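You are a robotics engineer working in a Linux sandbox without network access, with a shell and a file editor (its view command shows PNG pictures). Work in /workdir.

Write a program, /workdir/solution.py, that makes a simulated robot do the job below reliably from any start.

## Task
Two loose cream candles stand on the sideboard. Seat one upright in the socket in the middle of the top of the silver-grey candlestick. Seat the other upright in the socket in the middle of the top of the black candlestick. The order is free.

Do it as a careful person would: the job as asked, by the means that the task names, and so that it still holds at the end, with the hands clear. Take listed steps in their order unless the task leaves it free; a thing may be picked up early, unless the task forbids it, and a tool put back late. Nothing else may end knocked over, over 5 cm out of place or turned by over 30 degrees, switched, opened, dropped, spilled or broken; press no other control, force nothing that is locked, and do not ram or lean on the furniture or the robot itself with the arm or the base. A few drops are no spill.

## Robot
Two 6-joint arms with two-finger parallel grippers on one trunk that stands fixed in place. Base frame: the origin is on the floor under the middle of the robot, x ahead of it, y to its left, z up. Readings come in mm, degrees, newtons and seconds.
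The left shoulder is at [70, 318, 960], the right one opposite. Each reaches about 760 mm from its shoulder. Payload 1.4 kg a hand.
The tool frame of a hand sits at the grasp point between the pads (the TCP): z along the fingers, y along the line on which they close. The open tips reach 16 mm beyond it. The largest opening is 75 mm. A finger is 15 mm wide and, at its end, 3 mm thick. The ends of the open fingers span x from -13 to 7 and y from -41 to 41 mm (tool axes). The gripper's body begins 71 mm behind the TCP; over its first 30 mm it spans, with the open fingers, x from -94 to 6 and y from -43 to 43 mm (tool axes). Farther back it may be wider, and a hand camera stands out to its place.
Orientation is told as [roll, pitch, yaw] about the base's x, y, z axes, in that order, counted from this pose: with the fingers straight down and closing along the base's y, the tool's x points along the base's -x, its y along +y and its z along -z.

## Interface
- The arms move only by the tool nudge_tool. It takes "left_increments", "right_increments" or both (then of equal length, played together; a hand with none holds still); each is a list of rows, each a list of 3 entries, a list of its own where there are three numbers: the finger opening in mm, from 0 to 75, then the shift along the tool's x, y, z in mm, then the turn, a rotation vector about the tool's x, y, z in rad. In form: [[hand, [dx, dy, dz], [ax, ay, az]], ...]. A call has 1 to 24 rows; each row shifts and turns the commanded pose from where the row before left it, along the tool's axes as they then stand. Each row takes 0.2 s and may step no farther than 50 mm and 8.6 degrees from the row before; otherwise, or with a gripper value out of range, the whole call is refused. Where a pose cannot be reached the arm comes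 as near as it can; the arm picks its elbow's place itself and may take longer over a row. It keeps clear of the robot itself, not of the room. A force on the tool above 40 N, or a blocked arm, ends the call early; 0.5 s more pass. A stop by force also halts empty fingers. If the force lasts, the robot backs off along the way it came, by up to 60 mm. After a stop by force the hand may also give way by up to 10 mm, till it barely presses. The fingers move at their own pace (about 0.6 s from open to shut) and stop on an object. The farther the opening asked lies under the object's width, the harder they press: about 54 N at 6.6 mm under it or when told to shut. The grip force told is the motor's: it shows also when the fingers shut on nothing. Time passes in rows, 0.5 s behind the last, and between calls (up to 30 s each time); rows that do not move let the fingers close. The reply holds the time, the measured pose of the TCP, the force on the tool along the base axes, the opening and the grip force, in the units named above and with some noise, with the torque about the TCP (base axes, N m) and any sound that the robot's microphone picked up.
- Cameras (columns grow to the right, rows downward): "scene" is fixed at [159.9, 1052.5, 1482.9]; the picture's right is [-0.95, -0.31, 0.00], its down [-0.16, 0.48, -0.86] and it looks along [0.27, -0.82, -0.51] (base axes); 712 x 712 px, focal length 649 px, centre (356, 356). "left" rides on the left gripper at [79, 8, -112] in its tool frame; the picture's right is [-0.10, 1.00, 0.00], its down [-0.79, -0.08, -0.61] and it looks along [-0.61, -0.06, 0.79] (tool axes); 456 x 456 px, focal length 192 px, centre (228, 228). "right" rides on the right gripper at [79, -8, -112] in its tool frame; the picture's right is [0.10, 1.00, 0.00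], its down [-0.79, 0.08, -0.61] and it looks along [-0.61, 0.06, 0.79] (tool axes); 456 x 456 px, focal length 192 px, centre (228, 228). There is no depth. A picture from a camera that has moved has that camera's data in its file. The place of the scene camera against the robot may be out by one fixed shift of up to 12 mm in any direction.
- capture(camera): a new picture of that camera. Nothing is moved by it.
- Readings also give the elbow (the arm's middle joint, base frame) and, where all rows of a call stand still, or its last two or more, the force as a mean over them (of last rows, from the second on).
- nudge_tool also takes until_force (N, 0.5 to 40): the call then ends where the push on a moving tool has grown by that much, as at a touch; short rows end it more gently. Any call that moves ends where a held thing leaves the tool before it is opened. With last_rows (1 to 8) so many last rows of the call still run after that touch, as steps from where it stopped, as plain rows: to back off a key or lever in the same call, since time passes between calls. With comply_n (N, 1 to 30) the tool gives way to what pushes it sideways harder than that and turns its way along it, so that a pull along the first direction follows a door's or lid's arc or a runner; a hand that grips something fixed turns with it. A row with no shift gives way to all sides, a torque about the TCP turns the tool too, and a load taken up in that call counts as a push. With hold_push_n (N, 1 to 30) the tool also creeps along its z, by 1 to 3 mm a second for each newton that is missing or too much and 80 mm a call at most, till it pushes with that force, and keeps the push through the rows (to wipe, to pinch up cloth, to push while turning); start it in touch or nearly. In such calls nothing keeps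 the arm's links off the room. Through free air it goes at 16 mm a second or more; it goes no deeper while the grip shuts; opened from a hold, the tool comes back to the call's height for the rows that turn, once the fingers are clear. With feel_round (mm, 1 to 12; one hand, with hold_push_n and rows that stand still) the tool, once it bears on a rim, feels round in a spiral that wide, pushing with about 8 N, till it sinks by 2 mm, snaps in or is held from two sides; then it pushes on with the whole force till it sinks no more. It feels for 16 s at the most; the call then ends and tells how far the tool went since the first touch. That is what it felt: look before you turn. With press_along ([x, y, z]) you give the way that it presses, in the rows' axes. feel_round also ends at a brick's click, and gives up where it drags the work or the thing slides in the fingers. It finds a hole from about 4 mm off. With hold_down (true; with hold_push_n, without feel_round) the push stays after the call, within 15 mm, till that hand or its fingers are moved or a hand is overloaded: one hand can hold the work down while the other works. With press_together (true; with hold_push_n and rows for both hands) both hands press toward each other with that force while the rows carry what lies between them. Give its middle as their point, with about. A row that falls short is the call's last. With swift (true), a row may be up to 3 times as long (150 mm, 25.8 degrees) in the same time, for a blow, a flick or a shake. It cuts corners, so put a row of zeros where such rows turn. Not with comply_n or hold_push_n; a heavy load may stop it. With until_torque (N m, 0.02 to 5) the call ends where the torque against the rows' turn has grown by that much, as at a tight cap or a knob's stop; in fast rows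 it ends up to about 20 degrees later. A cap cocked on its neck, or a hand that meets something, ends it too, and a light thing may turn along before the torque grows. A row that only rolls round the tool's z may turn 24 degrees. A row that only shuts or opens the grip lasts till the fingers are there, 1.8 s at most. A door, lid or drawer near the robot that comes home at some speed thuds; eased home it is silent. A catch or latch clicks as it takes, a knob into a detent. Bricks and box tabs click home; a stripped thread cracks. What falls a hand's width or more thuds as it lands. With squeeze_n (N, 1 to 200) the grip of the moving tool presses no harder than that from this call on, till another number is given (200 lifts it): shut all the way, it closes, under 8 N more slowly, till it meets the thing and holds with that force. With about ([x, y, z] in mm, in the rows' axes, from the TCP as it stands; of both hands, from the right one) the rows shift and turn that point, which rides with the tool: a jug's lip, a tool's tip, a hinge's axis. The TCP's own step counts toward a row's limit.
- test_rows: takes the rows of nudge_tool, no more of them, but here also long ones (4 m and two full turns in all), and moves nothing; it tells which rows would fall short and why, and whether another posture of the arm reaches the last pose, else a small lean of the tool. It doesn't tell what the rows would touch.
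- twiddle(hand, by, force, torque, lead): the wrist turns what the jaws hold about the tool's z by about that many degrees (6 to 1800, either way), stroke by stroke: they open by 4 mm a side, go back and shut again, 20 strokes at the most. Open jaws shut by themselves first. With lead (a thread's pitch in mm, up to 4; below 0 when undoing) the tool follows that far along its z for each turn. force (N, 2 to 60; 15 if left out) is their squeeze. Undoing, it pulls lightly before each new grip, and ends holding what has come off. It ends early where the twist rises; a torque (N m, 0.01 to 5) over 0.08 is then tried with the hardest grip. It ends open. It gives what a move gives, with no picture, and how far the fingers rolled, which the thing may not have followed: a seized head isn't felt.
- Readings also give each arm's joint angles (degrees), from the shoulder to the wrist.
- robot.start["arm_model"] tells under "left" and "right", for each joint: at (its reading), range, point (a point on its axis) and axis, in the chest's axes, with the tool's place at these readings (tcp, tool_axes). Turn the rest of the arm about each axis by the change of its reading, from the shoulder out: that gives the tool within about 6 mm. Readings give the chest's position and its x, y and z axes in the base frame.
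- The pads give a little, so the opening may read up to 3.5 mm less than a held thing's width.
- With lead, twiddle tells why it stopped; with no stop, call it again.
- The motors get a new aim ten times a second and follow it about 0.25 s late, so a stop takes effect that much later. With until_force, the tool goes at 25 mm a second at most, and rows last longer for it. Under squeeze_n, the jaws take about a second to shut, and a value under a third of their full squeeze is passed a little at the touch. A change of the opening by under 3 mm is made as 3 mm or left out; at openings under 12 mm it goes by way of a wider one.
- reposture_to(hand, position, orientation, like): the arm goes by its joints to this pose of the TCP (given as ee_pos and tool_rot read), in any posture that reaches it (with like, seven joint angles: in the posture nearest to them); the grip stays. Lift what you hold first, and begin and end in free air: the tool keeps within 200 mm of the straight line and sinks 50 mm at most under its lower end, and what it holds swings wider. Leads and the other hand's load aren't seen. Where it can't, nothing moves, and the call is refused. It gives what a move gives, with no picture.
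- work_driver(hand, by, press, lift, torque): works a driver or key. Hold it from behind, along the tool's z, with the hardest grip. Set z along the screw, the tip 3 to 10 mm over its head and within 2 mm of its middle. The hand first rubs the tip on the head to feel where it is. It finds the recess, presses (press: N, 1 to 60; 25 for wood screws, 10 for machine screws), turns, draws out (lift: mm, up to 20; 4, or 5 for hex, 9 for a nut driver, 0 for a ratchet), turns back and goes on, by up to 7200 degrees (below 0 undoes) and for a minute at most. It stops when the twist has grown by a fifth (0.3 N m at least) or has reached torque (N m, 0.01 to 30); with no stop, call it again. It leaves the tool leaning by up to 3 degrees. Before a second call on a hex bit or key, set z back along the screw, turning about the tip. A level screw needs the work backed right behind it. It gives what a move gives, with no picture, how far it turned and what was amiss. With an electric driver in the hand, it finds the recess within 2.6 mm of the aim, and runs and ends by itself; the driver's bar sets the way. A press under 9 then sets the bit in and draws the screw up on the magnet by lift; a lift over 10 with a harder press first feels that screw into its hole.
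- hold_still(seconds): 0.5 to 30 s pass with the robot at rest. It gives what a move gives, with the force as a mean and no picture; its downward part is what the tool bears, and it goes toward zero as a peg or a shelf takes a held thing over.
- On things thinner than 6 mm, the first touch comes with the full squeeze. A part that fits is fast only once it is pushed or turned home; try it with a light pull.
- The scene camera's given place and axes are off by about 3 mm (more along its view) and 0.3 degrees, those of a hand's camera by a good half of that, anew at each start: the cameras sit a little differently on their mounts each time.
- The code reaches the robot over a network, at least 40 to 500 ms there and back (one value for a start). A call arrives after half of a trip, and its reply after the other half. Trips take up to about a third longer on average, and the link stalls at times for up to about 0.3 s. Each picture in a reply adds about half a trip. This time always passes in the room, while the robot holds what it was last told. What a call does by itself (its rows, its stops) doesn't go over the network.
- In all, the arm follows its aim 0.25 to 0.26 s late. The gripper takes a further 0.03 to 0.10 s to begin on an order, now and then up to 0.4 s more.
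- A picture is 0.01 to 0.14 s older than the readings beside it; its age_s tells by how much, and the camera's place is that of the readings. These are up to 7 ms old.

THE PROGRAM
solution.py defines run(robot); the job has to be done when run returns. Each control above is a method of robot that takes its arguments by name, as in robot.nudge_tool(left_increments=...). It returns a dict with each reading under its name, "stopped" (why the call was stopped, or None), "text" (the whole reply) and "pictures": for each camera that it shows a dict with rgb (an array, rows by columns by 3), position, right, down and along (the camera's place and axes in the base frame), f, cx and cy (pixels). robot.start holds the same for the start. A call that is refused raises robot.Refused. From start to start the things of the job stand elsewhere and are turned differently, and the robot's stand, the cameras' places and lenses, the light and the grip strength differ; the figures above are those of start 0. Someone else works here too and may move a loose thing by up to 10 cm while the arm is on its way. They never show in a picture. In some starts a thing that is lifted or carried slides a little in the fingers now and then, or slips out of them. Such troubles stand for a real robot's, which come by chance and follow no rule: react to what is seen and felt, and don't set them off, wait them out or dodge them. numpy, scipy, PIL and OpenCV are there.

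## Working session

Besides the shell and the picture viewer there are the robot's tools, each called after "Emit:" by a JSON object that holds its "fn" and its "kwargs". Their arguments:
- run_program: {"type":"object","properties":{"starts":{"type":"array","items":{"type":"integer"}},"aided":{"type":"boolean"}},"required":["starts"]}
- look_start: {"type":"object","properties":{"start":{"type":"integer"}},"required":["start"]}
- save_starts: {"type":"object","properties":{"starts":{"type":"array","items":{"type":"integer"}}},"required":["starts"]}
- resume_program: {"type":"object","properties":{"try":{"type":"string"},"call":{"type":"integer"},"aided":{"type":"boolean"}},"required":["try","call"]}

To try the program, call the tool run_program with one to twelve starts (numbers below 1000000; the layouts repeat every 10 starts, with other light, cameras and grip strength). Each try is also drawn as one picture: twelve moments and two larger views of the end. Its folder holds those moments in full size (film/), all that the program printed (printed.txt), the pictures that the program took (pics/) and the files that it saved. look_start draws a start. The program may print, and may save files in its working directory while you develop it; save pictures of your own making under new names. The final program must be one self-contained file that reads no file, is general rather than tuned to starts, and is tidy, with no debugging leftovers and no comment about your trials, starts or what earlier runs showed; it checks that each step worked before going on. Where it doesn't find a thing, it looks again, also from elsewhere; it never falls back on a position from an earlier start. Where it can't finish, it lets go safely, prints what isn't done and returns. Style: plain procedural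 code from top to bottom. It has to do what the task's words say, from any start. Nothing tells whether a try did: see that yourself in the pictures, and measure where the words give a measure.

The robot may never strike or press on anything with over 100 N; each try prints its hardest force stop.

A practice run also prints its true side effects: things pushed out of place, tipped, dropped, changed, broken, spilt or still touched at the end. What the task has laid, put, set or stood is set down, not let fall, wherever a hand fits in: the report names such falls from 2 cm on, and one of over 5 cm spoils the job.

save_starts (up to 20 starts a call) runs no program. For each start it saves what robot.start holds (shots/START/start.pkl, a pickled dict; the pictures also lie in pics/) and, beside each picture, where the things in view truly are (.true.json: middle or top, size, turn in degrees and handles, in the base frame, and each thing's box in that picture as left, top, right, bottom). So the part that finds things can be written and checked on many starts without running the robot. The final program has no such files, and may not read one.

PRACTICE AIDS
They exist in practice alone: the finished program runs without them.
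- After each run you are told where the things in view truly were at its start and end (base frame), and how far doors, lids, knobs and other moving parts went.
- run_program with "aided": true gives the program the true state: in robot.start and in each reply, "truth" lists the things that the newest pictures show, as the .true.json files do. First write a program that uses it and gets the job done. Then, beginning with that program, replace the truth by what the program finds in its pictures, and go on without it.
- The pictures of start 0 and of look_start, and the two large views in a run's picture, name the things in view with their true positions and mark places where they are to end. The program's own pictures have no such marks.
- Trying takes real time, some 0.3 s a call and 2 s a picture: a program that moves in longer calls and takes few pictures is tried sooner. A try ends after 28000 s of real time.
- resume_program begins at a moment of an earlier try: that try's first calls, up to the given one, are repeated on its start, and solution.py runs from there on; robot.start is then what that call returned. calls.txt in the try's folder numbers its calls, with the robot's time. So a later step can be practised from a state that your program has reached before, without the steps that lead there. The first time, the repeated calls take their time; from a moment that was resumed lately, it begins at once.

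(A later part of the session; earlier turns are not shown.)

```bash
cd /workdir; cat src/p1_base.py src/p2*.py
```

```text
"""Seat two loose candles upright in the silver-grey and the black candlestick.

The hand cameras find the things by fitting their outlines, and the same fits
tell how far each joint truly is from its reading.  A candle is taken from the
side, brought over a socket, hooked into it with a slight lean, straightened
and lowered.  Lengths are in mm, angles in degrees unless they are vectors.
"""
import itertools
from types import SimpleNamespace

import cv2
import numpy as np
from scipy.spatial.transform import Rotation

UP = np.array([0.0, 0.0, 1.0])
HANDS = ("left", "right")
SIDE = {"left": 1, "right": -1}
JOINTS = [0, 1, 3, 4, 5, 6]
FINGERS_DOWN = np.diag([-1.0, 1.0, -1.0])

TOP_Z = 880.0
CANDLE_RADIUS = 10.0
CANDLE_LENGTH = 75.0
SOCKET_DEPTH = 16.0
HEIGHT = {"candle": CANDLE_LENGTH, "silver": 136.0, "black": 186.0}


def candlestick_profile(height):
    """Radius and height of the corners of a candlestick, from the foot to the bore."""
    floor = height - SOCKET_DEPTH
    return np.array([(34.8, 0), (24.8, 12.6), (7.05, 20.1), (12.55, floor / 2), (6.25, floor - 20.4),
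                     (17.8, floor), (13.4, floor + 0.001), (13.4, height), (10.4, height + 0.001)])


PROFILE = {"candle": np.array([(CANDLE_RADIUS, 0), (CANDLE_RADIUS, CANDLE_LENGTH)]),
           "silver": candlestick_profile(HEIGHT["silver"]),
           "black": candlestick_profile(HEIGHT["black"])}
NAME = {"candle": "candle", "silver": "silver-grey candlestick", "black": "black candlestick"}
BRIGHTER_THAN_TOP = {"candle": 1, "silver": 0, "black": -1}


# ---------------------------------------------------------------- geometry

def unit(v):
    return v / (np.linalg.norm(v, axis=-1, keepdims=True) + 1e-12)


def turn(vector):
    """Rotation matrices of rotation vectors."""
    return Rotation.from_rotvec(vector).as_matrix()


def turn_vector(matrix):
    return Rotation.from_matrix(matrix).as_rotvec()


def angle_between(a, b):
    return np.degrees(np.arccos(np.clip(a @ b, -1, 1)))


def cross_matrix(v):
    return np.array([[0, -v[2], v[1]], [v[2], 0, -v[0]], [-v[1], v[0], 0]])


def orientation(roll_pitch_yaw):
    return Rotation.from_euler("xyz", roll_pitch_yaw, degrees=True).as_matrix() @ FINGERS_DOWN


def hand_axes(pitch, yaw):
    """Tool axes with the fingers raised by pitch from straight down, towards the heading yaw."""
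    return orientation([0, -pitch, yaw])


def heading(yaw):
    return np.array([np.cos(np.radians(yaw)), np.sin(np.radians(yaw)), 0.0])


# ---------------------------------------------------------------- arm model

def read_arm_model(start, hand):
    model = start["arm_model"][hand]
    chest = np.array(start["chest position"], float)
    point = np.array(model["point"], float)[JOINTS] + chest
    u, _, v = np.linalg.svd(np.array(model["tool_axes"], float).T)
    return SimpleNamespace(at=np.radians(model["at"])[JOINTS], limits=np.radians(model["range"])[JOINTS],
                           point=point, axis=unit(np.array(model["axis"], float)[JOINTS]),
                           tcp=np.array(model["tcp"], float) + chest, axes=u @ v,
                           span=np.linalg.norm(np.diff(point[1:4], axis=0), axis=1).sum())


def forward(arm, joints):
    """TCP, tool axes, joint points and joint axes for one or many sets of joint angles."""
    change = np.atleast_2d(joints) - arm.at
    rot, shift = np.tile(np.eye(3), (len(change), 1, 1)), np.zeros((len(change), 3))
    points, axes = [], []
    for j in range(6):
        points.append(rot @ arm.point[j] + shift)
        axes.append(rot @ arm.axis[j])
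        rot = rot @ turn(change[:, j, None] * arm.axis[j])
        shift = points[j] - rot @ arm.point[j]
    result = rot @ arm.tcp + shift, rot @ arm.axes, np.stack(points, 1), np.stack(axes, 1)
    return result if np.ndim(joints) == 2 else tuple(part[0] for part in result)


def inverse(arm, positions, rotations):
    """Elbow-up joint angles for many poses, and by how much each pose is missed."""
    joints = np.tile(np.radians([0.0, 10, 90, 45, 90, 0]), (len(positions), 1))
    offset = positions - arm.point[0]
    joints[:, 0] = np.arctan2(offset[:, 1], offset[:, 0]) * arm.axis[0, 2]
    low, high = arm.limits[:, 0] + 0.03, arm.limits[:, 1] - 0.03
    low[2] = np.radians(18)
    for _ in range(25):
        tcp, rot, points, axes = forward(arm, joints)
        error = np.c_[positions - tcp, 200 * turn_vector(rotations @ rot.transpose(0, 2, 1))]
        if np.abs(error).max() < 0.005:
            break
        slope = np.concatenate([np.cross(axes, tcp[:, None] - points), 200 * axes], 2)
        step = np.linalg.solve(slope @ slope.transpose(0, 2, 1) + 9 * np.eye(6), slope @ error[..., None])[..., 0]
        joints = np.clip(joints + step / np.maximum(1, np.abs(step).max(1, keepdims=True) / 0.4), low, high)
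    return joints, np.linalg.norm(error, axis=1)


# ---------------------------------------------------------------- outlines in pictures

def outline(profile, distance, height, step, creases):
    """Visible edge points and tangents of a turned shape whose eye is at [distance, 0, height]."""
    eye = np.array([distance, 0, height])
    rise = np.diff(profile, axis=0)
    normals = unit(np.vstack([[0, -1], np.c_[rise[:, 1], -rise[:, 0]], [0, 1]]))
    parts = []

    def add(corner, azimuth, along, outward):
        c, s = np.cos(azimuth), np.sin(azimuth)
        spin = lambda rh: np.c_[rh[..., 0] * c, rh[..., 0] * s, rh[..., 1] + 0 * c]
        parts.append((spin(corner), np.c_[-s, c, 0 * c] if along is None else spin(along), spin(outward)))

    def facing(normal, corner, azimuth):
        return normal[0] * (distance * np.cos(azimuth) - corner[0]) + normal[1] * (height - corner[1]) > 0

    for i, corner in enumerate(profile):
        count = max(8, int(2 * np.pi * corner[0] / step))
        azimuth = (np.arange(count) + 0.5) / count * 2 * np.pi
        below, above = facing(normals[i], corner, azimuth), facing(normals[i + 1], corner, azimuth)
        sharp = normals[i] @ normals[i + 1] < 0.3 or i == 8
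        convex = normals[i, 0] * normals[i + 1, 1] - normals[i, 1] * normals[i + 1, 0] >= 0
        seen = ((below ^ above) | (below & above & creases & sharp)) & convex
        add(corner, azimuth[seen], None, normals[i] + normals[i + 1])
        if i + 1 < len(profile) and rise[i, 1] > 1:
            normal = normals[i + 1]
            cosine = (corner[0] - normal[1] / normal[0] * (height - corner[1])) / distance
            count = max(2, int(np.linalg.norm(rise[i]) / step))
            line = corner + (np.arange(count)[:, None] + 0.5) / count * rise[i]
            for sign in (1, -1) if abs(cosine) < 1 else ():
                add(line, np.full(count, sign * np.arccos(cosine)), rise[i], normal)
    points, tangents, outward = (np.vstack(part) for part in zip(*parts))
    ray = unit(eye - points)
    probe = points[:, None] + ray[:, None] * np.arange(1.5, 60, 1.5)[:, None]
    solid = np.interp(probe[..., 2], profile[:, 1], profile[:, 0], left=0, right=0)
    seen = (np.hypot(probe[..., 0], probe[..., 1]) > solid - 0.3).all(1)
    tangents = unit(tangents) * np.sign((np.cross(tangents, ray) * outward).sum(1, keepdims=True))
    return points[seen], tangents[seen]


def thing_axes(foot, axis):
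    """Axes of turned things given in the camera's frame: x towards the camera, z along the thing."""
    towards = unit((foot * axis).sum(-1, keepdims=True) * axis - foot)
    axis = axis + 0 * towards
    return np.stack([towards, np.cross(axis, towards), axis], -2)


def pixels(view, points):
    return view.f * points[..., :2] / np.maximum(points[..., 2:], 5) + view.centre


def placed_outline(view, kind, foot, axis, spacing, creases=False):
    """Outline points in the camera's frame, their pixels and their outward normals in the picture."""
    axes = thing_axes(foot, axis)
    eye = axes @ -foot
    scale = np.linalg.norm(foot + axis * HEIGHT[kind] / 2) / view.f
    points, tangents = outline(PROFILE[kind], eye[0], eye[2], spacing * scale, creases and scale < 1.3)
    points = foot + points @ axes
    return points, pixels(view, points), unit(np.cross(points, tangents @ axes)[:, :2])


def lookup(image, spots, outside):
    """Values of an image at the nearest pixels."""
    column, row = np.rint(spots[..., 0]).astype(int), np.rint(spots[..., 1]).astype(int)
    inside = (column >= 2) & (row >= 2) & (column < image.shape[1] - 2) & (row < image.shape[0] - 2)
    values = image[row * inside, column * inside]
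    values[~inside] = outside
    return values


def paint_hull(mask, view, points, grow):
    points = points[points[:, 2] > 5]
    if len(points) > 2:
        hull = cv2.convexHull(np.rint(np.clip(pixels(view, points), -2000, 2000)).astype(np.int32))
        cv2.fillConvexPoly(mask, hull, 1)
        cv2.polylines(mask, [hull], True, 1, 2 * grow + 1)


def paint_thing(mask, view, kind, foot, axis, grow=2):
    circle = np.array([heading(a) for a in range(0, 360, 20)])
    axes = thing_axes(foot, axis)
    rings = [foot + (circle * radius + UP * height) @ axes for radius, height in PROFILE[kind]]
    for lower, upper in zip(rings, rings[1:]):
        paint_hull(mask, view, np.vstack([lower, upper]), grow)


def make_view(picture, hand, joints, tool, opening):
    """A hand camera's picture with its slopes and with the mask of the hand that is in it."""
    u, _, v = np.linalg.svd(np.array([picture["right"], picture["down"], picture["along"]], float).T)
    rgb = np.asarray(picture["rgb"], np.float32)
    grey = rgb.mean(2)
    soft = np.log(cv2.GaussianBlur(grey, (0, 0), 0.9) + 12)
    view = SimpleNamespace(hand=hand, joints=joints, place=np.array(picture["position"], float), axes=u @ v,
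                           f=picture["f"], centre=np.array([picture["cx"], picture["cy"]]) - 0.5,
                           rgb=cv2.GaussianBlur(rgb, (0, 0), 0.5), grey=grey,
                           slope=np.dstack(np.gradient(soft)[::-1]), mask=np.zeros(grey.shape, np.uint8))
    view.grain = max(0.5, 1.5 * np.median(np.abs(grey - cv2.blur(grey, (3, 3)))))
    half = opening / 2
    finger = np.array([(7, half + 1, 16), (-7, half + 1, 16), (7, half + 3, 16), (7, half + 1, -66),
                       (7, half + 27, -62), (-88, half + 27, -70), (-88, half + 5, -70)])
    body = np.array(list(itertools.product((-94, 8), (-45, 45), (-66, -105))), float)
    for part in finger, finger * [1, -1, 1], body:
        paint_hull(view.mask, view, (tool[0] + part @ tool[1].T - view.place) @ view.axes, 2)
    return view


def outline_scores(view, mask, kind, feet, axis, polarity):
    """How well the picture's edges follow the outline at each of many feet, 1 at best."""
    middle = np.median(feet, axis=0)
    eye = thing_axes(middle, axis) @ -middle
    points, tangents = outline(PROFILE[kind], max(eye[0], 60), eye[2], HEIGHT[kind] / 22, False)
    axes = thing_axes(feet, axis).astype(np.float32)
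    points = feet[:, None].astype(np.float32) + points.astype(np.float32) @ axes
    normals = unit(np.cross(points, tangents.astype(np.float32) @ axes)[..., :2])
    field = np.dstack([view.slope * (mask == 0)[..., None], mask == 0]).astype(np.float32)
    found = lookup(field, pixels(view, points), 0)
    across = found[..., 0] * normals[..., 0] + found[..., 1] * normals[..., 1]
    along = np.abs(found[..., 0] * normals[..., 1] - found[..., 1] * normals[..., 0])
    across = -polarity * across if polarity else np.abs(across)
    score = (across - along) / (np.hypot(across, along) + (0.04 if polarity else 0.015))
    return score.sum(1) / np.maximum(found[..., 2].sum(1), 0.7 * score.shape[1])


def nearest_edges(view, spots, normals, reach, polarity):
    """Distance along each normal to the edge next to it, and that edge's contrast."""
    steps = np.arange(-reach - 1, reach + 1.01, 0.25)
    sideways = normals[:, ::-1] * [1, -1]
    lines = 0
    for shift in (-1, 0, 1):
        grid = ((spots + shift * sideways)[:, None] + normals[:, None] * steps[:, None]).astype(np.float32)
        lines = lines + cv2.remap(view.rgb, grid[..., 0], grid[..., 1], cv2.INTER_CUBIC) / 3
    change = lines[:, 4:] - lines[:, :-4]
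    contrast = np.maximum(0, -polarity * change.mean(2)) if polarity else np.sqrt((change ** 2).mean(2))
    before, here, after, steps = contrast[:, :-2], contrast[:, 1:-1], contrast[:, 2:], steps[3:-3]
    merit = np.sqrt(here) * ((here >= before) & (here > after)) * np.exp(-0.5 * (steps / reach) ** 2)
    best = np.arange(len(spots)), merit.argmax(1)
    bend = np.minimum(before[best] - 2 * here[best] + after[best], -1e-6)
    return steps[best[1]] + np.clip(0.125 * (before[best] - after[best]) / bend, -0.25, 0.25), here[best] * (merit[best] > 0)


def fit_outline(view, mask, kind, foot, axis, prior, reaches, polarity=0):
    """Fit a thing's foot and axis, in the camera's frame, to the edges near its outline.

    prior is the information on a shift and a turn from the given pose.  The result has the
    share of the outline in sight, the share of that which lies on edges, and the rows and
    residuals that say what this picture alone tells about the pose.
    """
    total = np.zeros(7)
    weights = np.zeros((7, 7))
    weights[:6, :6], weights[6, 6] = prior, 1 / 0.15 ** 2
    for reach in reaches:
        points, spots, normals = placed_outline(view, kind, foot, axis, 2.0, reach < 2.5)
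        free = (lookup(mask, spots, 1) == 0) & (points[:, 2] > 20)
        if free.sum() < 12:
            return None
        points, spots, normals = points[free], spots[free], normals[free]
        offset, contrast = nearest_edges(view, spots, normals, reach, polarity if reach > 2.5 else 0)
        pull = np.c_[normals, -(normals * points[:, :2]).sum(1) / points[:, 2]] * view.f / points[:, 2:]
        slope = np.c_[pull, np.cross(points - foot, pull), np.ones(len(pull))]
        trust = np.clip(contrast / (1.5 + view.grain) - 0.5, 0, 3) / 3 / 0.35 ** 2
        step, total[6] = np.zeros(7), 0
        for spread in np.array([1.0, 0.6, 0.4, 0.3]) * max(reach, 1.6):
            weight = trust / (1 + ((offset - slope @ step) / spread) ** 2) ** 2
            normal_matrix = slope.T @ (slope * weight[:, None])
            step = np.linalg.solve(normal_matrix + weights, slope.T @ (weight * offset) - weights @ total)
        total += step
        foot, axis = foot + step[:3], turn(step[3:6]) @ axis
    left = offset - slope[:, :6] @ step[:6]
    root = np.sqrt(weight)
    table = np.vstack([np.c_[slope[:, 6], slope[:, :6], left] * root[:, None], np.eye(8)[0] / 0.15])
    rows = np.linalg.qr(table, mode="r")[1:7, 1:]
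    return SimpleNamespace(kind=kind, foot=foot, axis=axis, rows=rows[:, :6], residual=rows[:, 6], sight=free.mean(),
                           support=np.mean((np.abs(left - step[6]) < 0.8) & (trust > 0.5)))


def pose_prior(shift, tilt):
    return np.diag([shift ** -2] * 3 + [np.radians(tilt) ** -2] * 3)


def fit_candle(view, mask, foot, axis, pivot, hinge, slide, across, swing):
    """Fit a candle that may have slid along its axis, shifted across it and swung about a hinge through a pivot."""
    shifts = np.linspace(-3, 3, 61)
    scores = outline_scores(view, mask, "candle", foot + slide * shifts[:, None] * axis, axis, 0)
    start = foot + slide * shifts[np.argmax(scores - 0.006 * shifts ** 2)] * axis
    modes = [np.r_[axis * slide, 0, 0, 0], np.radians(swing) * np.r_[np.cross(hinge, foot - pivot), hinge],
             np.radians(across) * np.r_[0, 0, 0, np.cross(hinge, axis)]]
    cov = sum(np.outer(mode, mode) for mode in modes) + np.linalg.inv(pose_prior(across, 0.1))
    return fit_outline(view, mask, "candle", start, axis, np.linalg.inv(cov), (4, 3, 2, 1.5, 1.5))


def colour_at(view, mask, foot, axis, heights, sideways=0.0):
    """Median colour at some heights of a thing, on its axis or beside it; None where it is hidden."""
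    side = thing_axes(foot, axis)[1] * sideways
    spots = pixels(view, np.array([foot + axis * h + side * s for h in heights for s in (1, -1)]))
    spots = spots[lookup(mask, spots, 1) == 0]
    return np.median(lookup(view.rgb, spots, 0), axis=0) + 2 if len(spots) else None


def has_colour(view, mask, fit):
    """Whether a fitted outline holds the colour of its kind, judged against the top beside it."""
    heights = {"candle": (8, 16, 24, 32, 40), "silver": (2, 5, 8), "black": (40, 60, 80, 100, 120)}[fit.kind]
    inner = colour_at(view, mask, fit.foot, fit.axis, heights, 14 if fit.kind == "silver" else 2)
    outer = colour_at(view, mask, fit.foot, fit.axis, (-12, -6, 0), 48 if fit.kind == "silver" else 24 + 24 * (fit.kind == "black"))
    if inner is None or outer is None:
        return False
    ratio = inner / outer
    if fit.kind == "black":
        return ratio.mean() < 0.75
    return ratio.mean() > (1.4 if fit.kind == "candle" else 1.1) and ratio[2] > 0.6 * ratio[0]
```

```bash
cd /workdir; cat src/p3*.py src/p4*.py
```

```text
# ---------------------------------------------------------------- what is known of arms and things
#
# One Kalman filter holds, for each hand, six joint offsets and the turn and shift of its camera
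# on the mount; then the height of the sideboard's top; then x and y of each standing thing.

FIRST = {"left": 0, "right": 12}
TOP = 24


def new_world(robot):
    start = robot.start
    spread = np.r_[np.radians([0.8, 1.0, 0.8, 1.5, 2, 3]), np.radians([0.15] * 3), 1.5, 1.5, 3]
    sag, friction = np.radians([[-0.05, -0.05, -0.22, -0.12, -0.05, 0], [0.15, 0.62, 0.52, 0.5, 0.15, 0.2]])
    lag_cov = np.diag(np.r_[np.radians([0.15] * 6), 0.18 * friction] ** 2)
    world = SimpleNamespace(robot=robot, reply=start, things=[], plants=np.zeros((0, 4)), held=None, last_joints={},
                            state=np.r_[np.zeros(24), TOP_Z], cov=np.diag(np.r_[spread, spread, 3.0] ** 2), started=set())
    world.arm = {hand: read_arm_model(start, hand) for hand in HANDS}
    world.aim = {hand: read_pose(world, hand) for hand in HANDS}
    world.opening = {hand: start[hand + "_width"] for hand in HANDS}
    world.lag = {hand: SimpleNamespace(state=np.r_[sag, friction], cov=lag_cov.copy()) for hand in HANDS}
    return world


def read_pose(world, hand):
    return np.array(world.reply[hand + "_ee_pos"], float), orientation(world.reply[hand + "_tool_rot"])


def read_joints(world, hand):
    return np.radians(world.reply[hand + "_joint angles"])[JOINTS]


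def joint_offsets(world, hand):
    return world.state[FIRST[hand]:FIRST[hand] + 6]


def true_camera(world, view, state=None):
    """True place and axes of a view's camera, and how they shift and turn with the filter's state."""
    state = world.state if state is None else state
    first = FIRST[view.hand]
    offsets, mount_turn, mount_shift = np.split(state[first:first + 12], [6, 9])
    tcp, rot, points, axes = forward(world.arm[view.hand], np.array([view.joints, view.joints + offsets]))
    correction = rot[1] @ rot[0].T
    camera = correction @ view.axes @ turn(mount_turn)
    place = tcp[1] + correction @ (view.place - tcp[0]) + camera @ mount_shift
    slope = np.zeros((6, len(state)))
    slope[:, first:first + 6] = np.c_[np.cross(axes[1], place - points[1]), axes[1]].T
    slope[3:, first + 6:first + 9] = slope[:3, first + 9:first + 12] = camera
    return place, camera, slope


def foot_of(world, thing, state=None):
    state = world.state if state is None else state
    return state[[thing.index, thing.index + 1, TOP]]


def expected_pose(world, view, thing, state=None):
    """Foot and axis of a standing thing in the camera's frame, and their slope by the state."""
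    place, camera, slope = true_camera(world, view, state)
    offset = foot_of(world, thing, state) - place
    shift = cross_matrix(offset) @ slope[3:] - slope[:3]
    shift[[0, 1, 2], [thing.index, thing.index + 1, TOP]] += 1
    return offset @ camera, UP @ camera, np.vstack([camera.T @ shift, -camera.T @ slope[3:]])


def let_joints_wander(world, view):
    """Play and sag change a little with every move of a joint."""
    travel = np.degrees(np.abs(view.joints - world.last_joints.get(view.hand, view.joints)))
    index = FIRST[view.hand] + np.arange(6)
    world.cov[index, index] += np.radians(0.04) ** 2 * (1 + travel / 2)
    world.last_joints[view.hand] = view.joints


def add_thing(world, kind, spot):
    thing = SimpleNamespace(kind=kind, index=len(world.state), seen=0, missed=0, in_place=None, doubted=False,
                            filled=0, too_high=0.0)
    world.state = np.r_[world.state, spot[:2]]
    world.cov = np.pad(world.cov, (0, 2))
    world.cov[-2:, -2:] = 60.0 ** 2 * np.eye(2)
    return thing


def absorb(world, view, thing, fit, limit=30.0, slack=0.0):
    """Let a fit correct the filter, unless it contradicts what is known; slack allows for a shift of thing and joints."""
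    cov = world.cov.copy()
    loose = np.r_[thing.index, thing.index + 1, FIRST[view.hand] + np.arange(6)]
    cov[loose, loose] += (slack * np.r_[1, 1, np.radians([0.06] * 6)]) ** 2
    sight = unit(fit.foot)
    blur = np.zeros((6, 6))
    blur[:3, :3] = (fit.foot @ fit.foot) * (0.001 ** 2 * np.eye(3) + 0.003 ** 2 * np.outer(sight, sight))
    blur[3:, 3:] = np.radians(0.15) ** 2 * np.eye(3)
    noise = (np.eye(6) + fit.rows @ blur @ fit.rows.T) * (1 + slack)
    state = world.state
    for _ in range(3):
        foot, axis, slope = expected_pose(world, view, thing, state)
        slope = fit.rows @ slope
        surprise = fit.residual - fit.rows @ np.r_[foot - fit.foot, np.cross(fit.axis, axis)] + slope @ (state - world.state)
        inverse_spread = np.linalg.inv(slope @ cov @ slope.T + noise)
        gain = cov @ slope.T @ inverse_spread
        state = world.state + gain @ surprise
    fit.surprise = surprise @ inverse_spread @ surprise
    if fit.surprise > limit:
        return False
    cov -= gain @ slope @ cov
    world.state, world.cov = state, (cov + cov.T) / 2
    thing.seen += 1
    return True


def hidden_parts(world, view, thing=None):
    """The view's mask, with the known things that stand before this one, or with all of them."""
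    mask = view.mask.copy()
    distance = np.linalg.norm(expected_pose(world, view, thing)[0]) if thing else np.inf
    for other in world.things:
        foot, axis, _ = expected_pose(world, view, other)
        if other is not thing and not other.missed and np.linalg.norm(foot) < distance:
            paint_thing(mask, view, other.kind, foot, axis)
            if other.filled > 0:
                paint_thing(mask, view, "candle", foot + axis * (HEIGHT[other.kind] - SOCKET_DEPTH), axis)
    return mask


def fit_expected(world, view, thing, mask):
    """Look for a known thing around the place where it should appear; None if it is out of sight."""
    foot, axis, slope = expected_pose(world, view, thing)
    points, spots, _ = placed_outline(view, thing.kind, foot, axis, 3.0)
    visible = (lookup(mask, spots, 1) == 0) & (points[:, 2] > 20)
    if visible.mean() < 0.3 and visible.sum() < 35:
        return None
    cov = slope @ world.cov @ slope.T + np.linalg.inv(pose_prior(1.5, 0.4))
    pixel = np.linalg.norm(foot + axis * HEIGHT[thing.kind] / 2) / view.f
    sideways = thing_axes(foot, axis)[1]
    upward = unit(np.cross(foot + axis * HEIGHT[thing.kind] / 2, sideways))
    wide = min(24, 3 + 3 * np.sqrt(max(d @ cov[:3, :3] @ d for d in (sideways, upward))) / pixel)
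    shifts = np.array(list(itertools.product(np.arange(-wide, wide + 0.1, 1.0), repeat=2)))
    feet = foot + pixel * shifts @ np.array([sideways, upward])
    scores = outline_scores(view, mask, thing.kind, feet, axis, BRIGHTER_THAN_TOP[thing.kind])
    shifted = feet[np.argmax(scores - 0.1 * (shifts ** 2).sum(1) / wide ** 2)]
    fits = [fit_outline(view, mask, thing.kind, start, axis, np.linalg.inv(cov), (reach, 2, 1.5, 1.5))
            for start, reach in ((foot, 2), (shifted, 3))]
    return max(filter(None, fits), key=lambda fit: fit.support + 0.03 * (fit is fits[0]), default=None)


def recognise(world, view, thing, mask):
    """True if a known thing is seen in its place, False if it isn't there, None if one can't tell."""
    fit = fit_expected(world, view, thing, mask)
    if fit is None:
        return None
    if fit.support > (0.5 if thing.kind == "silver" else 0.6):
        clear = fit.sight > 0.5 or fit.support > 0.8
        if absorb(world, view, thing, fit) or (clear and absorb(world, view, thing, fit, slack=5.0)):
            thing.missed = 0
            return True
    thing.missed += fit.sight > 0.5
    return False if fit.sight > 0.5 else None


def check_socket(world, view, stick, mask):
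    """Count a vote for or against a candle in the socket; from nearby, measure how much too high it stands."""
    foot, axis, _ = expected_pose(world, view, stick)
    paint_thing(mask, view, stick.kind, foot, axis, 1)
    floor = foot + axis * (HEIGHT[stick.kind] - SOCKET_DEPTH)
    fit = fit_candle(view, mask, floor, axis, floor, thing_axes(foot, axis)[1], 4.0, 1.0, 2.0)
    if fit is not None and fit.sight > 0.45:
        stick.filled = np.clip(stick.filled + int(fit.support > 0.8) - int(fit.support < 0.6), -1, 3)
        if fit.support > 0.8 and np.linalg.norm(floor) < 280:
            stick.too_high = (fit.foot - floor) @ axis


def spots_on_top(world, view, place, camera):
    """Places on the top, within the arms' reach and in sight, about a pixel or two apart."""
    yaw, distance = np.meshgrid(np.arange(-np.pi / 2, np.pi / 2, 1.6 / view.f), np.exp(np.arange(4.6, 6.7, 0.014)))
    spots = np.c_[place[0] + (distance * np.cos(yaw)).ravel(), place[1] + (distance * np.sin(yaw)).ravel(),
                  np.full(yaw.size, world.state[TOP])]
    reach = np.hypot(spots[:, 0] - world.arm["left"].point[0, 0], np.abs(spots[:, 1]) - world.arm["left"].point[0, 1])
    spots = spots[(reach < 780) & (spots[:, 0] > 260) & (np.abs(spots[:, 1]) < 650)]
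    middle = (spots + 35 * UP - place) @ camera
    return spots[(lookup(view.mask, pixels(view, middle), 1) == 0) & (middle[:, 2] > 40)]


def discover(world, view, kind):
    """Find standing things of a kind that aren't known yet, and take them into the filter."""
    place, camera, slope = true_camera(world, view)
    doubt = np.degrees(np.sqrt(np.trace(slope[3:5] @ world.cov @ slope[3:5].T)))
    mask = hidden_parts(world, view)
    polarity = BRIGHTER_THAN_TOP[kind]
    leans = itertools.product((-4, 0, 4), repeat=2) if doubt > 2 else [(0, 0)]
    guesses = []
    for lean in leans:
        leaning = turn(np.radians([*lean, 0])) @ camera
        spots = spots_on_top(world, view, place, leaning)
        if len(spots) == 0:
            continue
        feet = (spots - place) @ leaning
        scores = outline_scores(view, mask, kind, feet, UP @ leaning, polarity)
        for _ in range(3):
            best = scores.argmax()
            guesses.append((scores[best], feet[best], UP @ leaning))
            scores[np.linalg.norm(spots - spots[best], axis=1) < 25] = -1
    for score, foot, axis in sorted(guesses, key=lambda guess: -guess[0]):
        if score < 0.25:
            break
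        fit = fit_outline(view, mask, kind, foot, axis, pose_prior(20, doubt + 0.5), (4, 3, 2, 1.5, 1.5), polarity)
        if fit is None or fit.sight < 0.6 or fit.support < 0.65 or not has_colour(view, mask, fit):
            continue
        place, camera, _ = true_camera(world, view)
        thing = add_thing(world, kind, place + camera @ fit.foot)
        if absorb(world, view, thing, fit, 20.0):
            world.things = [other for other in world.things if other.kind != kind or not other.missed
                            or np.linalg.norm(foot_of(world, other) - foot_of(world, thing)) > 20] + [thing]
            paint_thing(mask, view, kind, fit.foot, fit.axis)


def best_known(world, kind, count):
    """The things of a kind that were seen most often, and more than once."""
    things = [thing for thing in world.things if thing.kind == kind and thing.seen > 1]
    return sorted(things, key=lambda thing: (thing.missed, -thing.seen))[:count]


def candlesticks(world):
    return best_known(world, "silver", 1) + best_known(world, "black", 1)


def loose_count(world):
    return max(0, 2 - bool(world.held) - sum(stick.filled > 0 for stick in candlesticks(world)))


def lacking(world):
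    """The kinds of which fewer are known than there must be."""
    counts = {"black": 1, "candle": loose_count(world), "silver": 1}
    return [kind for kind, count in counts.items() if sum(not thing.missed for thing in best_known(world, kind, count)) < count]


def study(world, view):
    """Recognise the known things in a view, and see whether the candlesticks hold candles."""
    let_joints_wander(world, view)
    for thing in sorted(world.things, key=lambda thing: ("black", "candle", "silver").index(thing.kind)):
        mask = hidden_parts(world, view, thing)
        thing.in_place = recognise(world, view, thing, mask)
        if thing.in_place and thing.kind != "candle":
            check_socket(world, view, thing, mask)


def find_plants(world, views):
    """Columns (x, y, radius, top) around the places that are green, or yellow, in the views of both hands."""
    grid = np.mgrid[250:850:12, -750:750:12, 15:400:12].reshape(3, -1).T + UP * world.state[TOP]
    votes = []
    for view in views:
        place, camera, _ = true_camera(world, view)
        points = (grid - place) @ camera
        red, green, blue = view.rgb.transpose(2, 0, 1)
        coloured = np.dstack([green > 1.15 * np.maximum(red, blue) + 2, np.minimum(red, green) > 1.8 * blue + 15])
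        vote = 2 * cv2.dilate(coloured.astype(np.uint8), np.ones((7, 7))).astype(np.int8) - 1
        votes.append(lookup(vote * (view.mask == 0)[..., None], pixels(view, points), 0) * (points[:, 2:] > 30))
    hits, misses = np.array(votes) > 0, np.array(votes) < 0
    left = np.array([view.hand == "left" for view in views])
    solid = grid[(hits[left].any(0) & hits[~left].any(0) & (hits.sum(0) >= 3 + 2 * misses.sum(0))).any(1)]
    cells = np.rint(solid[:, :2] / 30) * 30
    return np.array([(*cell, 20, solid[(cells == cell).all(1), 2].max() + 8) for cell in np.unique(cells, axis=0)]).reshape(-1, 4)


# ---------------------------------------------------------------- room for the hand

APPROACH_OPENING = 48.0
HOOK_LEAN = 15.0


def hand_balls(hand, opening):
    """Balls (x, y, z, radius in the tool's frame) that fill the fingers, the wrist and the camera."""
    finger = np.array([(0, 2, 10, 7), (-6, 5, -8, 11), (-4, 10, -30, 11), (-28, 10, -30, 12), (-4, 15, -55, 13),
                       (-40, 15, -55, 13), (-76, 15, -58, 13)]) + [0, opening / 2, 0, 0]
    body = [(x, y, -82, 20) for x in (-10, -45, -80) for y in (-28, 0, 28)]
    wrist = [(-44, 0, z, 36) for z in range(-115, -250, -32)] + [(-110, 0, -170, 42)]
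    camera = [(x, 6 * SIDE[hand], -124, 9) for x in (0, 20, 40, 60)] + [(86, 9 * SIDE[hand], -121.5, 14)]
    return np.vstack([finger, finger * [1, -1, 1, 1], body, wrist, camera])


def obstacles(world, hand, without=()):
    """Upright columns (x, y, radius, top) for all that the hand must keep clear of."""
    idle = world.arm["right" if hand == "left" else "left"].point[0]
    columns = [(idle[0] + 170, idle[1], 90, 2000), *world.plants]
    for thing in world.things:
        x, y, z = foot_of(world, thing)
        if any(thing is other for other in without):
            continue
        if thing.kind == "candle":
            columns.append((x, y, CANDLE_RADIUS, z + CANDLE_LENGTH + 6))
        else:
            columns += [(x, y, 35, z + 12), (x, y, 17, z + HEIGHT[thing.kind])]
            if thing.filled > 0:
                columns.append((x, y, CANDLE_RADIUS, z + HEIGHT[thing.kind] - SOCKET_DEPTH + CANDLE_LENGTH + 6))
    return np.array(columns)


def judge_poses(world, hand, positions, rotations, balls, columns):
    """For each pose: the room beside the arm, the room over the top, and the reach to spare."""
    arm = world.arm[hand]
    joints, miss = inverse(arm, positions, rotations)
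    points = forward(arm, joints)[2]
    share = np.linspace(0, 0.85, 6)[:, None]
    centres = np.concatenate([positions[:, None] + balls[:, :3] @ rotations.transpose(0, 2, 1),
                              points[:, 2:3] * (1 - share) + points[:, 3:4] * share], 1)
    radii = np.r_[balls[:, 3], [38] * 6]
    room = np.full(len(positions), 100.0)
    for x, y, radius, top in columns:
        beside = np.hypot(centres[..., 0] - x, centres[..., 1] - y) - radius
        above = centres[..., 2] - top
        gap = np.hypot(np.maximum(beside, 0), np.maximum(above, 0)) + np.minimum(np.maximum(beside, above), 0)
        room = np.minimum(room, (gap - radii).min(1))
    over = (centres[..., 2] - radii)[:, :len(hand_balls(hand, 0))].min(1) - world.state[TOP]
    spare = arm.span - np.linalg.norm(points[:, 3] - points[:, 1], axis=1)
    bounds = np.degrees(np.minimum(joints - arm.limits[:, 0], arm.limits[:, 1] - joints)).min(1)
    return room, over, np.where(miss < 0.5, np.minimum(spare, 3 * bounds - 12), -miss - 10)


def pose_costs(room, over, spare):
    """Penalty for tight places and for a stretched arm; huge where a pose can't be used."""
    cost = (np.maximum(0, 32 - room) / 6) ** 2 + (np.maximum(0, 20 - over) / 5) ** 2 + (np.maximum(0, 35 - spare) / 10) ** 2
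    return cost + 1e4 * ((room < 3) | (over < 5) | (spare < 1.5))


def costs_at(world, hand, poses, balls, without=()):
    positions, rotations = (np.array(part) for part in zip(*poses))
    return pose_costs(*judge_poses(world, hand, positions, rotations, balls, obstacles(world, hand, without)))


def bearing(world, hand, point):
    offset = point - world.arm[hand].point[0]
    return np.degrees(np.arctan2(offset[1], offset[0]))


def pulled_in(world, hand, pose, back, height):
    position = pose[0] - heading(bearing(world, hand, pose[0])) * back
    return np.r_[position[:2], height], pose[1]


def arc(world, hand, start, end, step=25.0):
    """Poses from one to another, swinging about the arm's base; the first is left out."""
    base = world.arm[hand].point[0] * [1, 1, 0]
    swing = [np.radians(bearing(world, hand, pose[0])) for pose in (start, end)]
    (p0, r0), (p1, r1) = [(turn(-a * UP) @ (p - base), turn(-a * UP) @ r) for a, (p, r) in zip(swing, (start, end))]
    twist = turn_vector(r1 @ r0.T)
    count = 1 + int(max(np.linalg.norm(end[0] - start[0]) / step,
                        np.degrees(np.linalg.norm(twist) + abs(swing[1] - swing[0])) / 5))
    share = np.arange(1, count + 1)[:, None] / count
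    around = turn((swing[0] + share * (swing[1] - swing[0])) * UP)
    return base + (around @ (p0 + share * (p1 - p0))[..., None])[..., 0], around @ turn(share * twist) @ r0


def find_path(world, hand, start, end, balls, columns):
    """The roomiest of the paths that rise, swing over and sink; None if none is free."""
    paths = [[start, end]]
    lowest = max(start[0][2], end[0][2])
    for rise, out, into in itertools.product((0, 25, 55, 90, 140, 200), (0, 50, 140), (0, 50, 140)):
        if lowest + rise < world.state[TOP] + 350:
            corners = [pulled_in(world, hand, start, out, lowest + rise), pulled_in(world, hand, end, into, lowest + rise)]
            paths.append([start, *corners, end])
            if into == 50 and rise:
                paths.append([start, pulled_in(world, hand, start, out, start[0][2] + 30 * (out == 0)), *corners, end])
    legs = [[arc(world, hand, a, b, 16.0) for a, b in zip(path, path[1:])] for path in paths]
    poses = [[np.concatenate(part) for part in zip(*leg)] for leg in legs]
    positions, rotations = (np.concatenate(part) for part in zip(*poses))
    room, over, spare = judge_poses(world, hand, positions, rotations, balls, columns)
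    room_at_start = judge_poses(world, hand, start[0][None], start[1][None], balls, columns)[0][0]
    near_start = np.linalg.norm(positions - start[0], axis=1) < 20
    room = np.where(near_start & (room > room_at_start - 1), np.maximum(room, 4), room)
    costs = pose_costs(room, over, np.where(spare > 0, spare + 15, spare)) + 0.15
    totals = [part.sum() for part in np.split(costs, np.cumsum([len(p) for p, _ in poses])[:-1])]
    return paths[int(np.argmin(totals))] if min(totals) < 1e4 else None


def grip_for(pitch):
    """Foot and axis, in the tool's frame, of a standing candle taken with this pitch."""
    camera_drop = 86 * np.sin(np.radians(pitch)) - 121.5 * np.cos(np.radians(pitch)) + 14
    axis = UP @ hand_axes(pitch, 0)
    return -axis * np.clip(camera_drop + 14, 42, 63), axis


def holding_pose(grip, foot, yaw, lean=0.0):
    """The tool's pose that puts a gripped candle's foot at a point, its top leaning back towards the arm."""
    axis = UP * np.cos(np.radians(lean)) - heading(yaw) * np.sin(np.radians(lean))
    across = unit(np.array([0, 1.0, 0]) - grip[1] * grip[1][1])
    wanted = heading(yaw + 90)
    rot = np.c_[np.cross(wanted, axis), wanted, axis] @ np.array([np.cross(across, grip[1]), across, grip[1]])
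    return foot - rot @ grip[0], rot


def rim_of(world, stick):
    return foot_of(world, stick) + UP * HEIGHT[stick.kind]


def taking_poses(grip, foot, yaw):
    """From where a standing candle is looked at, and where it is gripped."""
    position, rot = holding_pose(grip, foot, yaw)
    return [(position + UP * 45 - heading(yaw) * 35, rot), (position, rot)]


def seating_poses(grip, rim, yaw):
    """The candle near the socket, over it and in it, then the open hand drawn back."""
    seated = holding_pose(grip, rim - UP * SOCKET_DEPTH, yaw)
    return [holding_pose(grip, rim + UP * 26 - heading(yaw) * 8, yaw, HOOK_LEAN),
            holding_pose(grip, rim + UP * 10 + heading(yaw) * 9, yaw, HOOK_LEAN),
            seated, (seated[0] + UP * 20 - heading(yaw) * 45, seated[1])]


def best_yaw(world, hand, grip, point, poses_at, without):
    """Cost and heading of the best way to reach a point with this grip."""
    swerves = np.arange(-60, 61, 10)
    yaws = bearing(world, hand, point) + swerves
    poses = [pose for yaw in yaws for pose in poses_at(grip, point, yaw)]
    costs = costs_at(world, hand, poses, hand_balls(hand, APPROACH_OPENING), without)
    costs = costs.reshape(len(yaws), -1).max(1) + (swerves / 22) ** 2
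    return costs.min(), yaws[costs.argmin()]


def plan_next(world, candles, sticks):
    """The best next job, as hand, candle, candlestick, grip and headings, that leaves a good last one."""
    jobs = []
    for hand, pitch in itertools.product(HANDS, (50, 55, 60, 64, 68, 71)):
        grip = grip_for(pitch)
        takes = [[best_yaw(world, hand, grip, foot_of(world, candle), taking_poses, without) for without in ([candle], candles)]
                 for candle in candles]
        for stick in sticks:
            seat_cost, seat_yaw = best_yaw(world, hand, grip, rim_of(world, stick), seating_poses, [stick, *candles])
            for candle, ((cost, yaw), (later_cost, _)) in zip(candles, takes):
                extra = seat_cost + ((pitch - 50) / 12) ** 2 + np.linalg.norm(foot_of(world, candle) - foot_of(world, stick)) / 200
                jobs.append(SimpleNamespace(hand=hand, candle=candle, stick=stick, grip=grip, take_yaw=yaw, seat_yaw=seat_yaw,
                                            cost=cost + extra, later_cost=later_cost + extra))
    usable = [job for job in jobs if job.cost < 1e4]
    return min(usable, default=None, key=lambda job: job.cost + min(
        [other.later_cost for other in jobs if other.candle is not job.candle and other.stick is not job.stick], default=0))
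```

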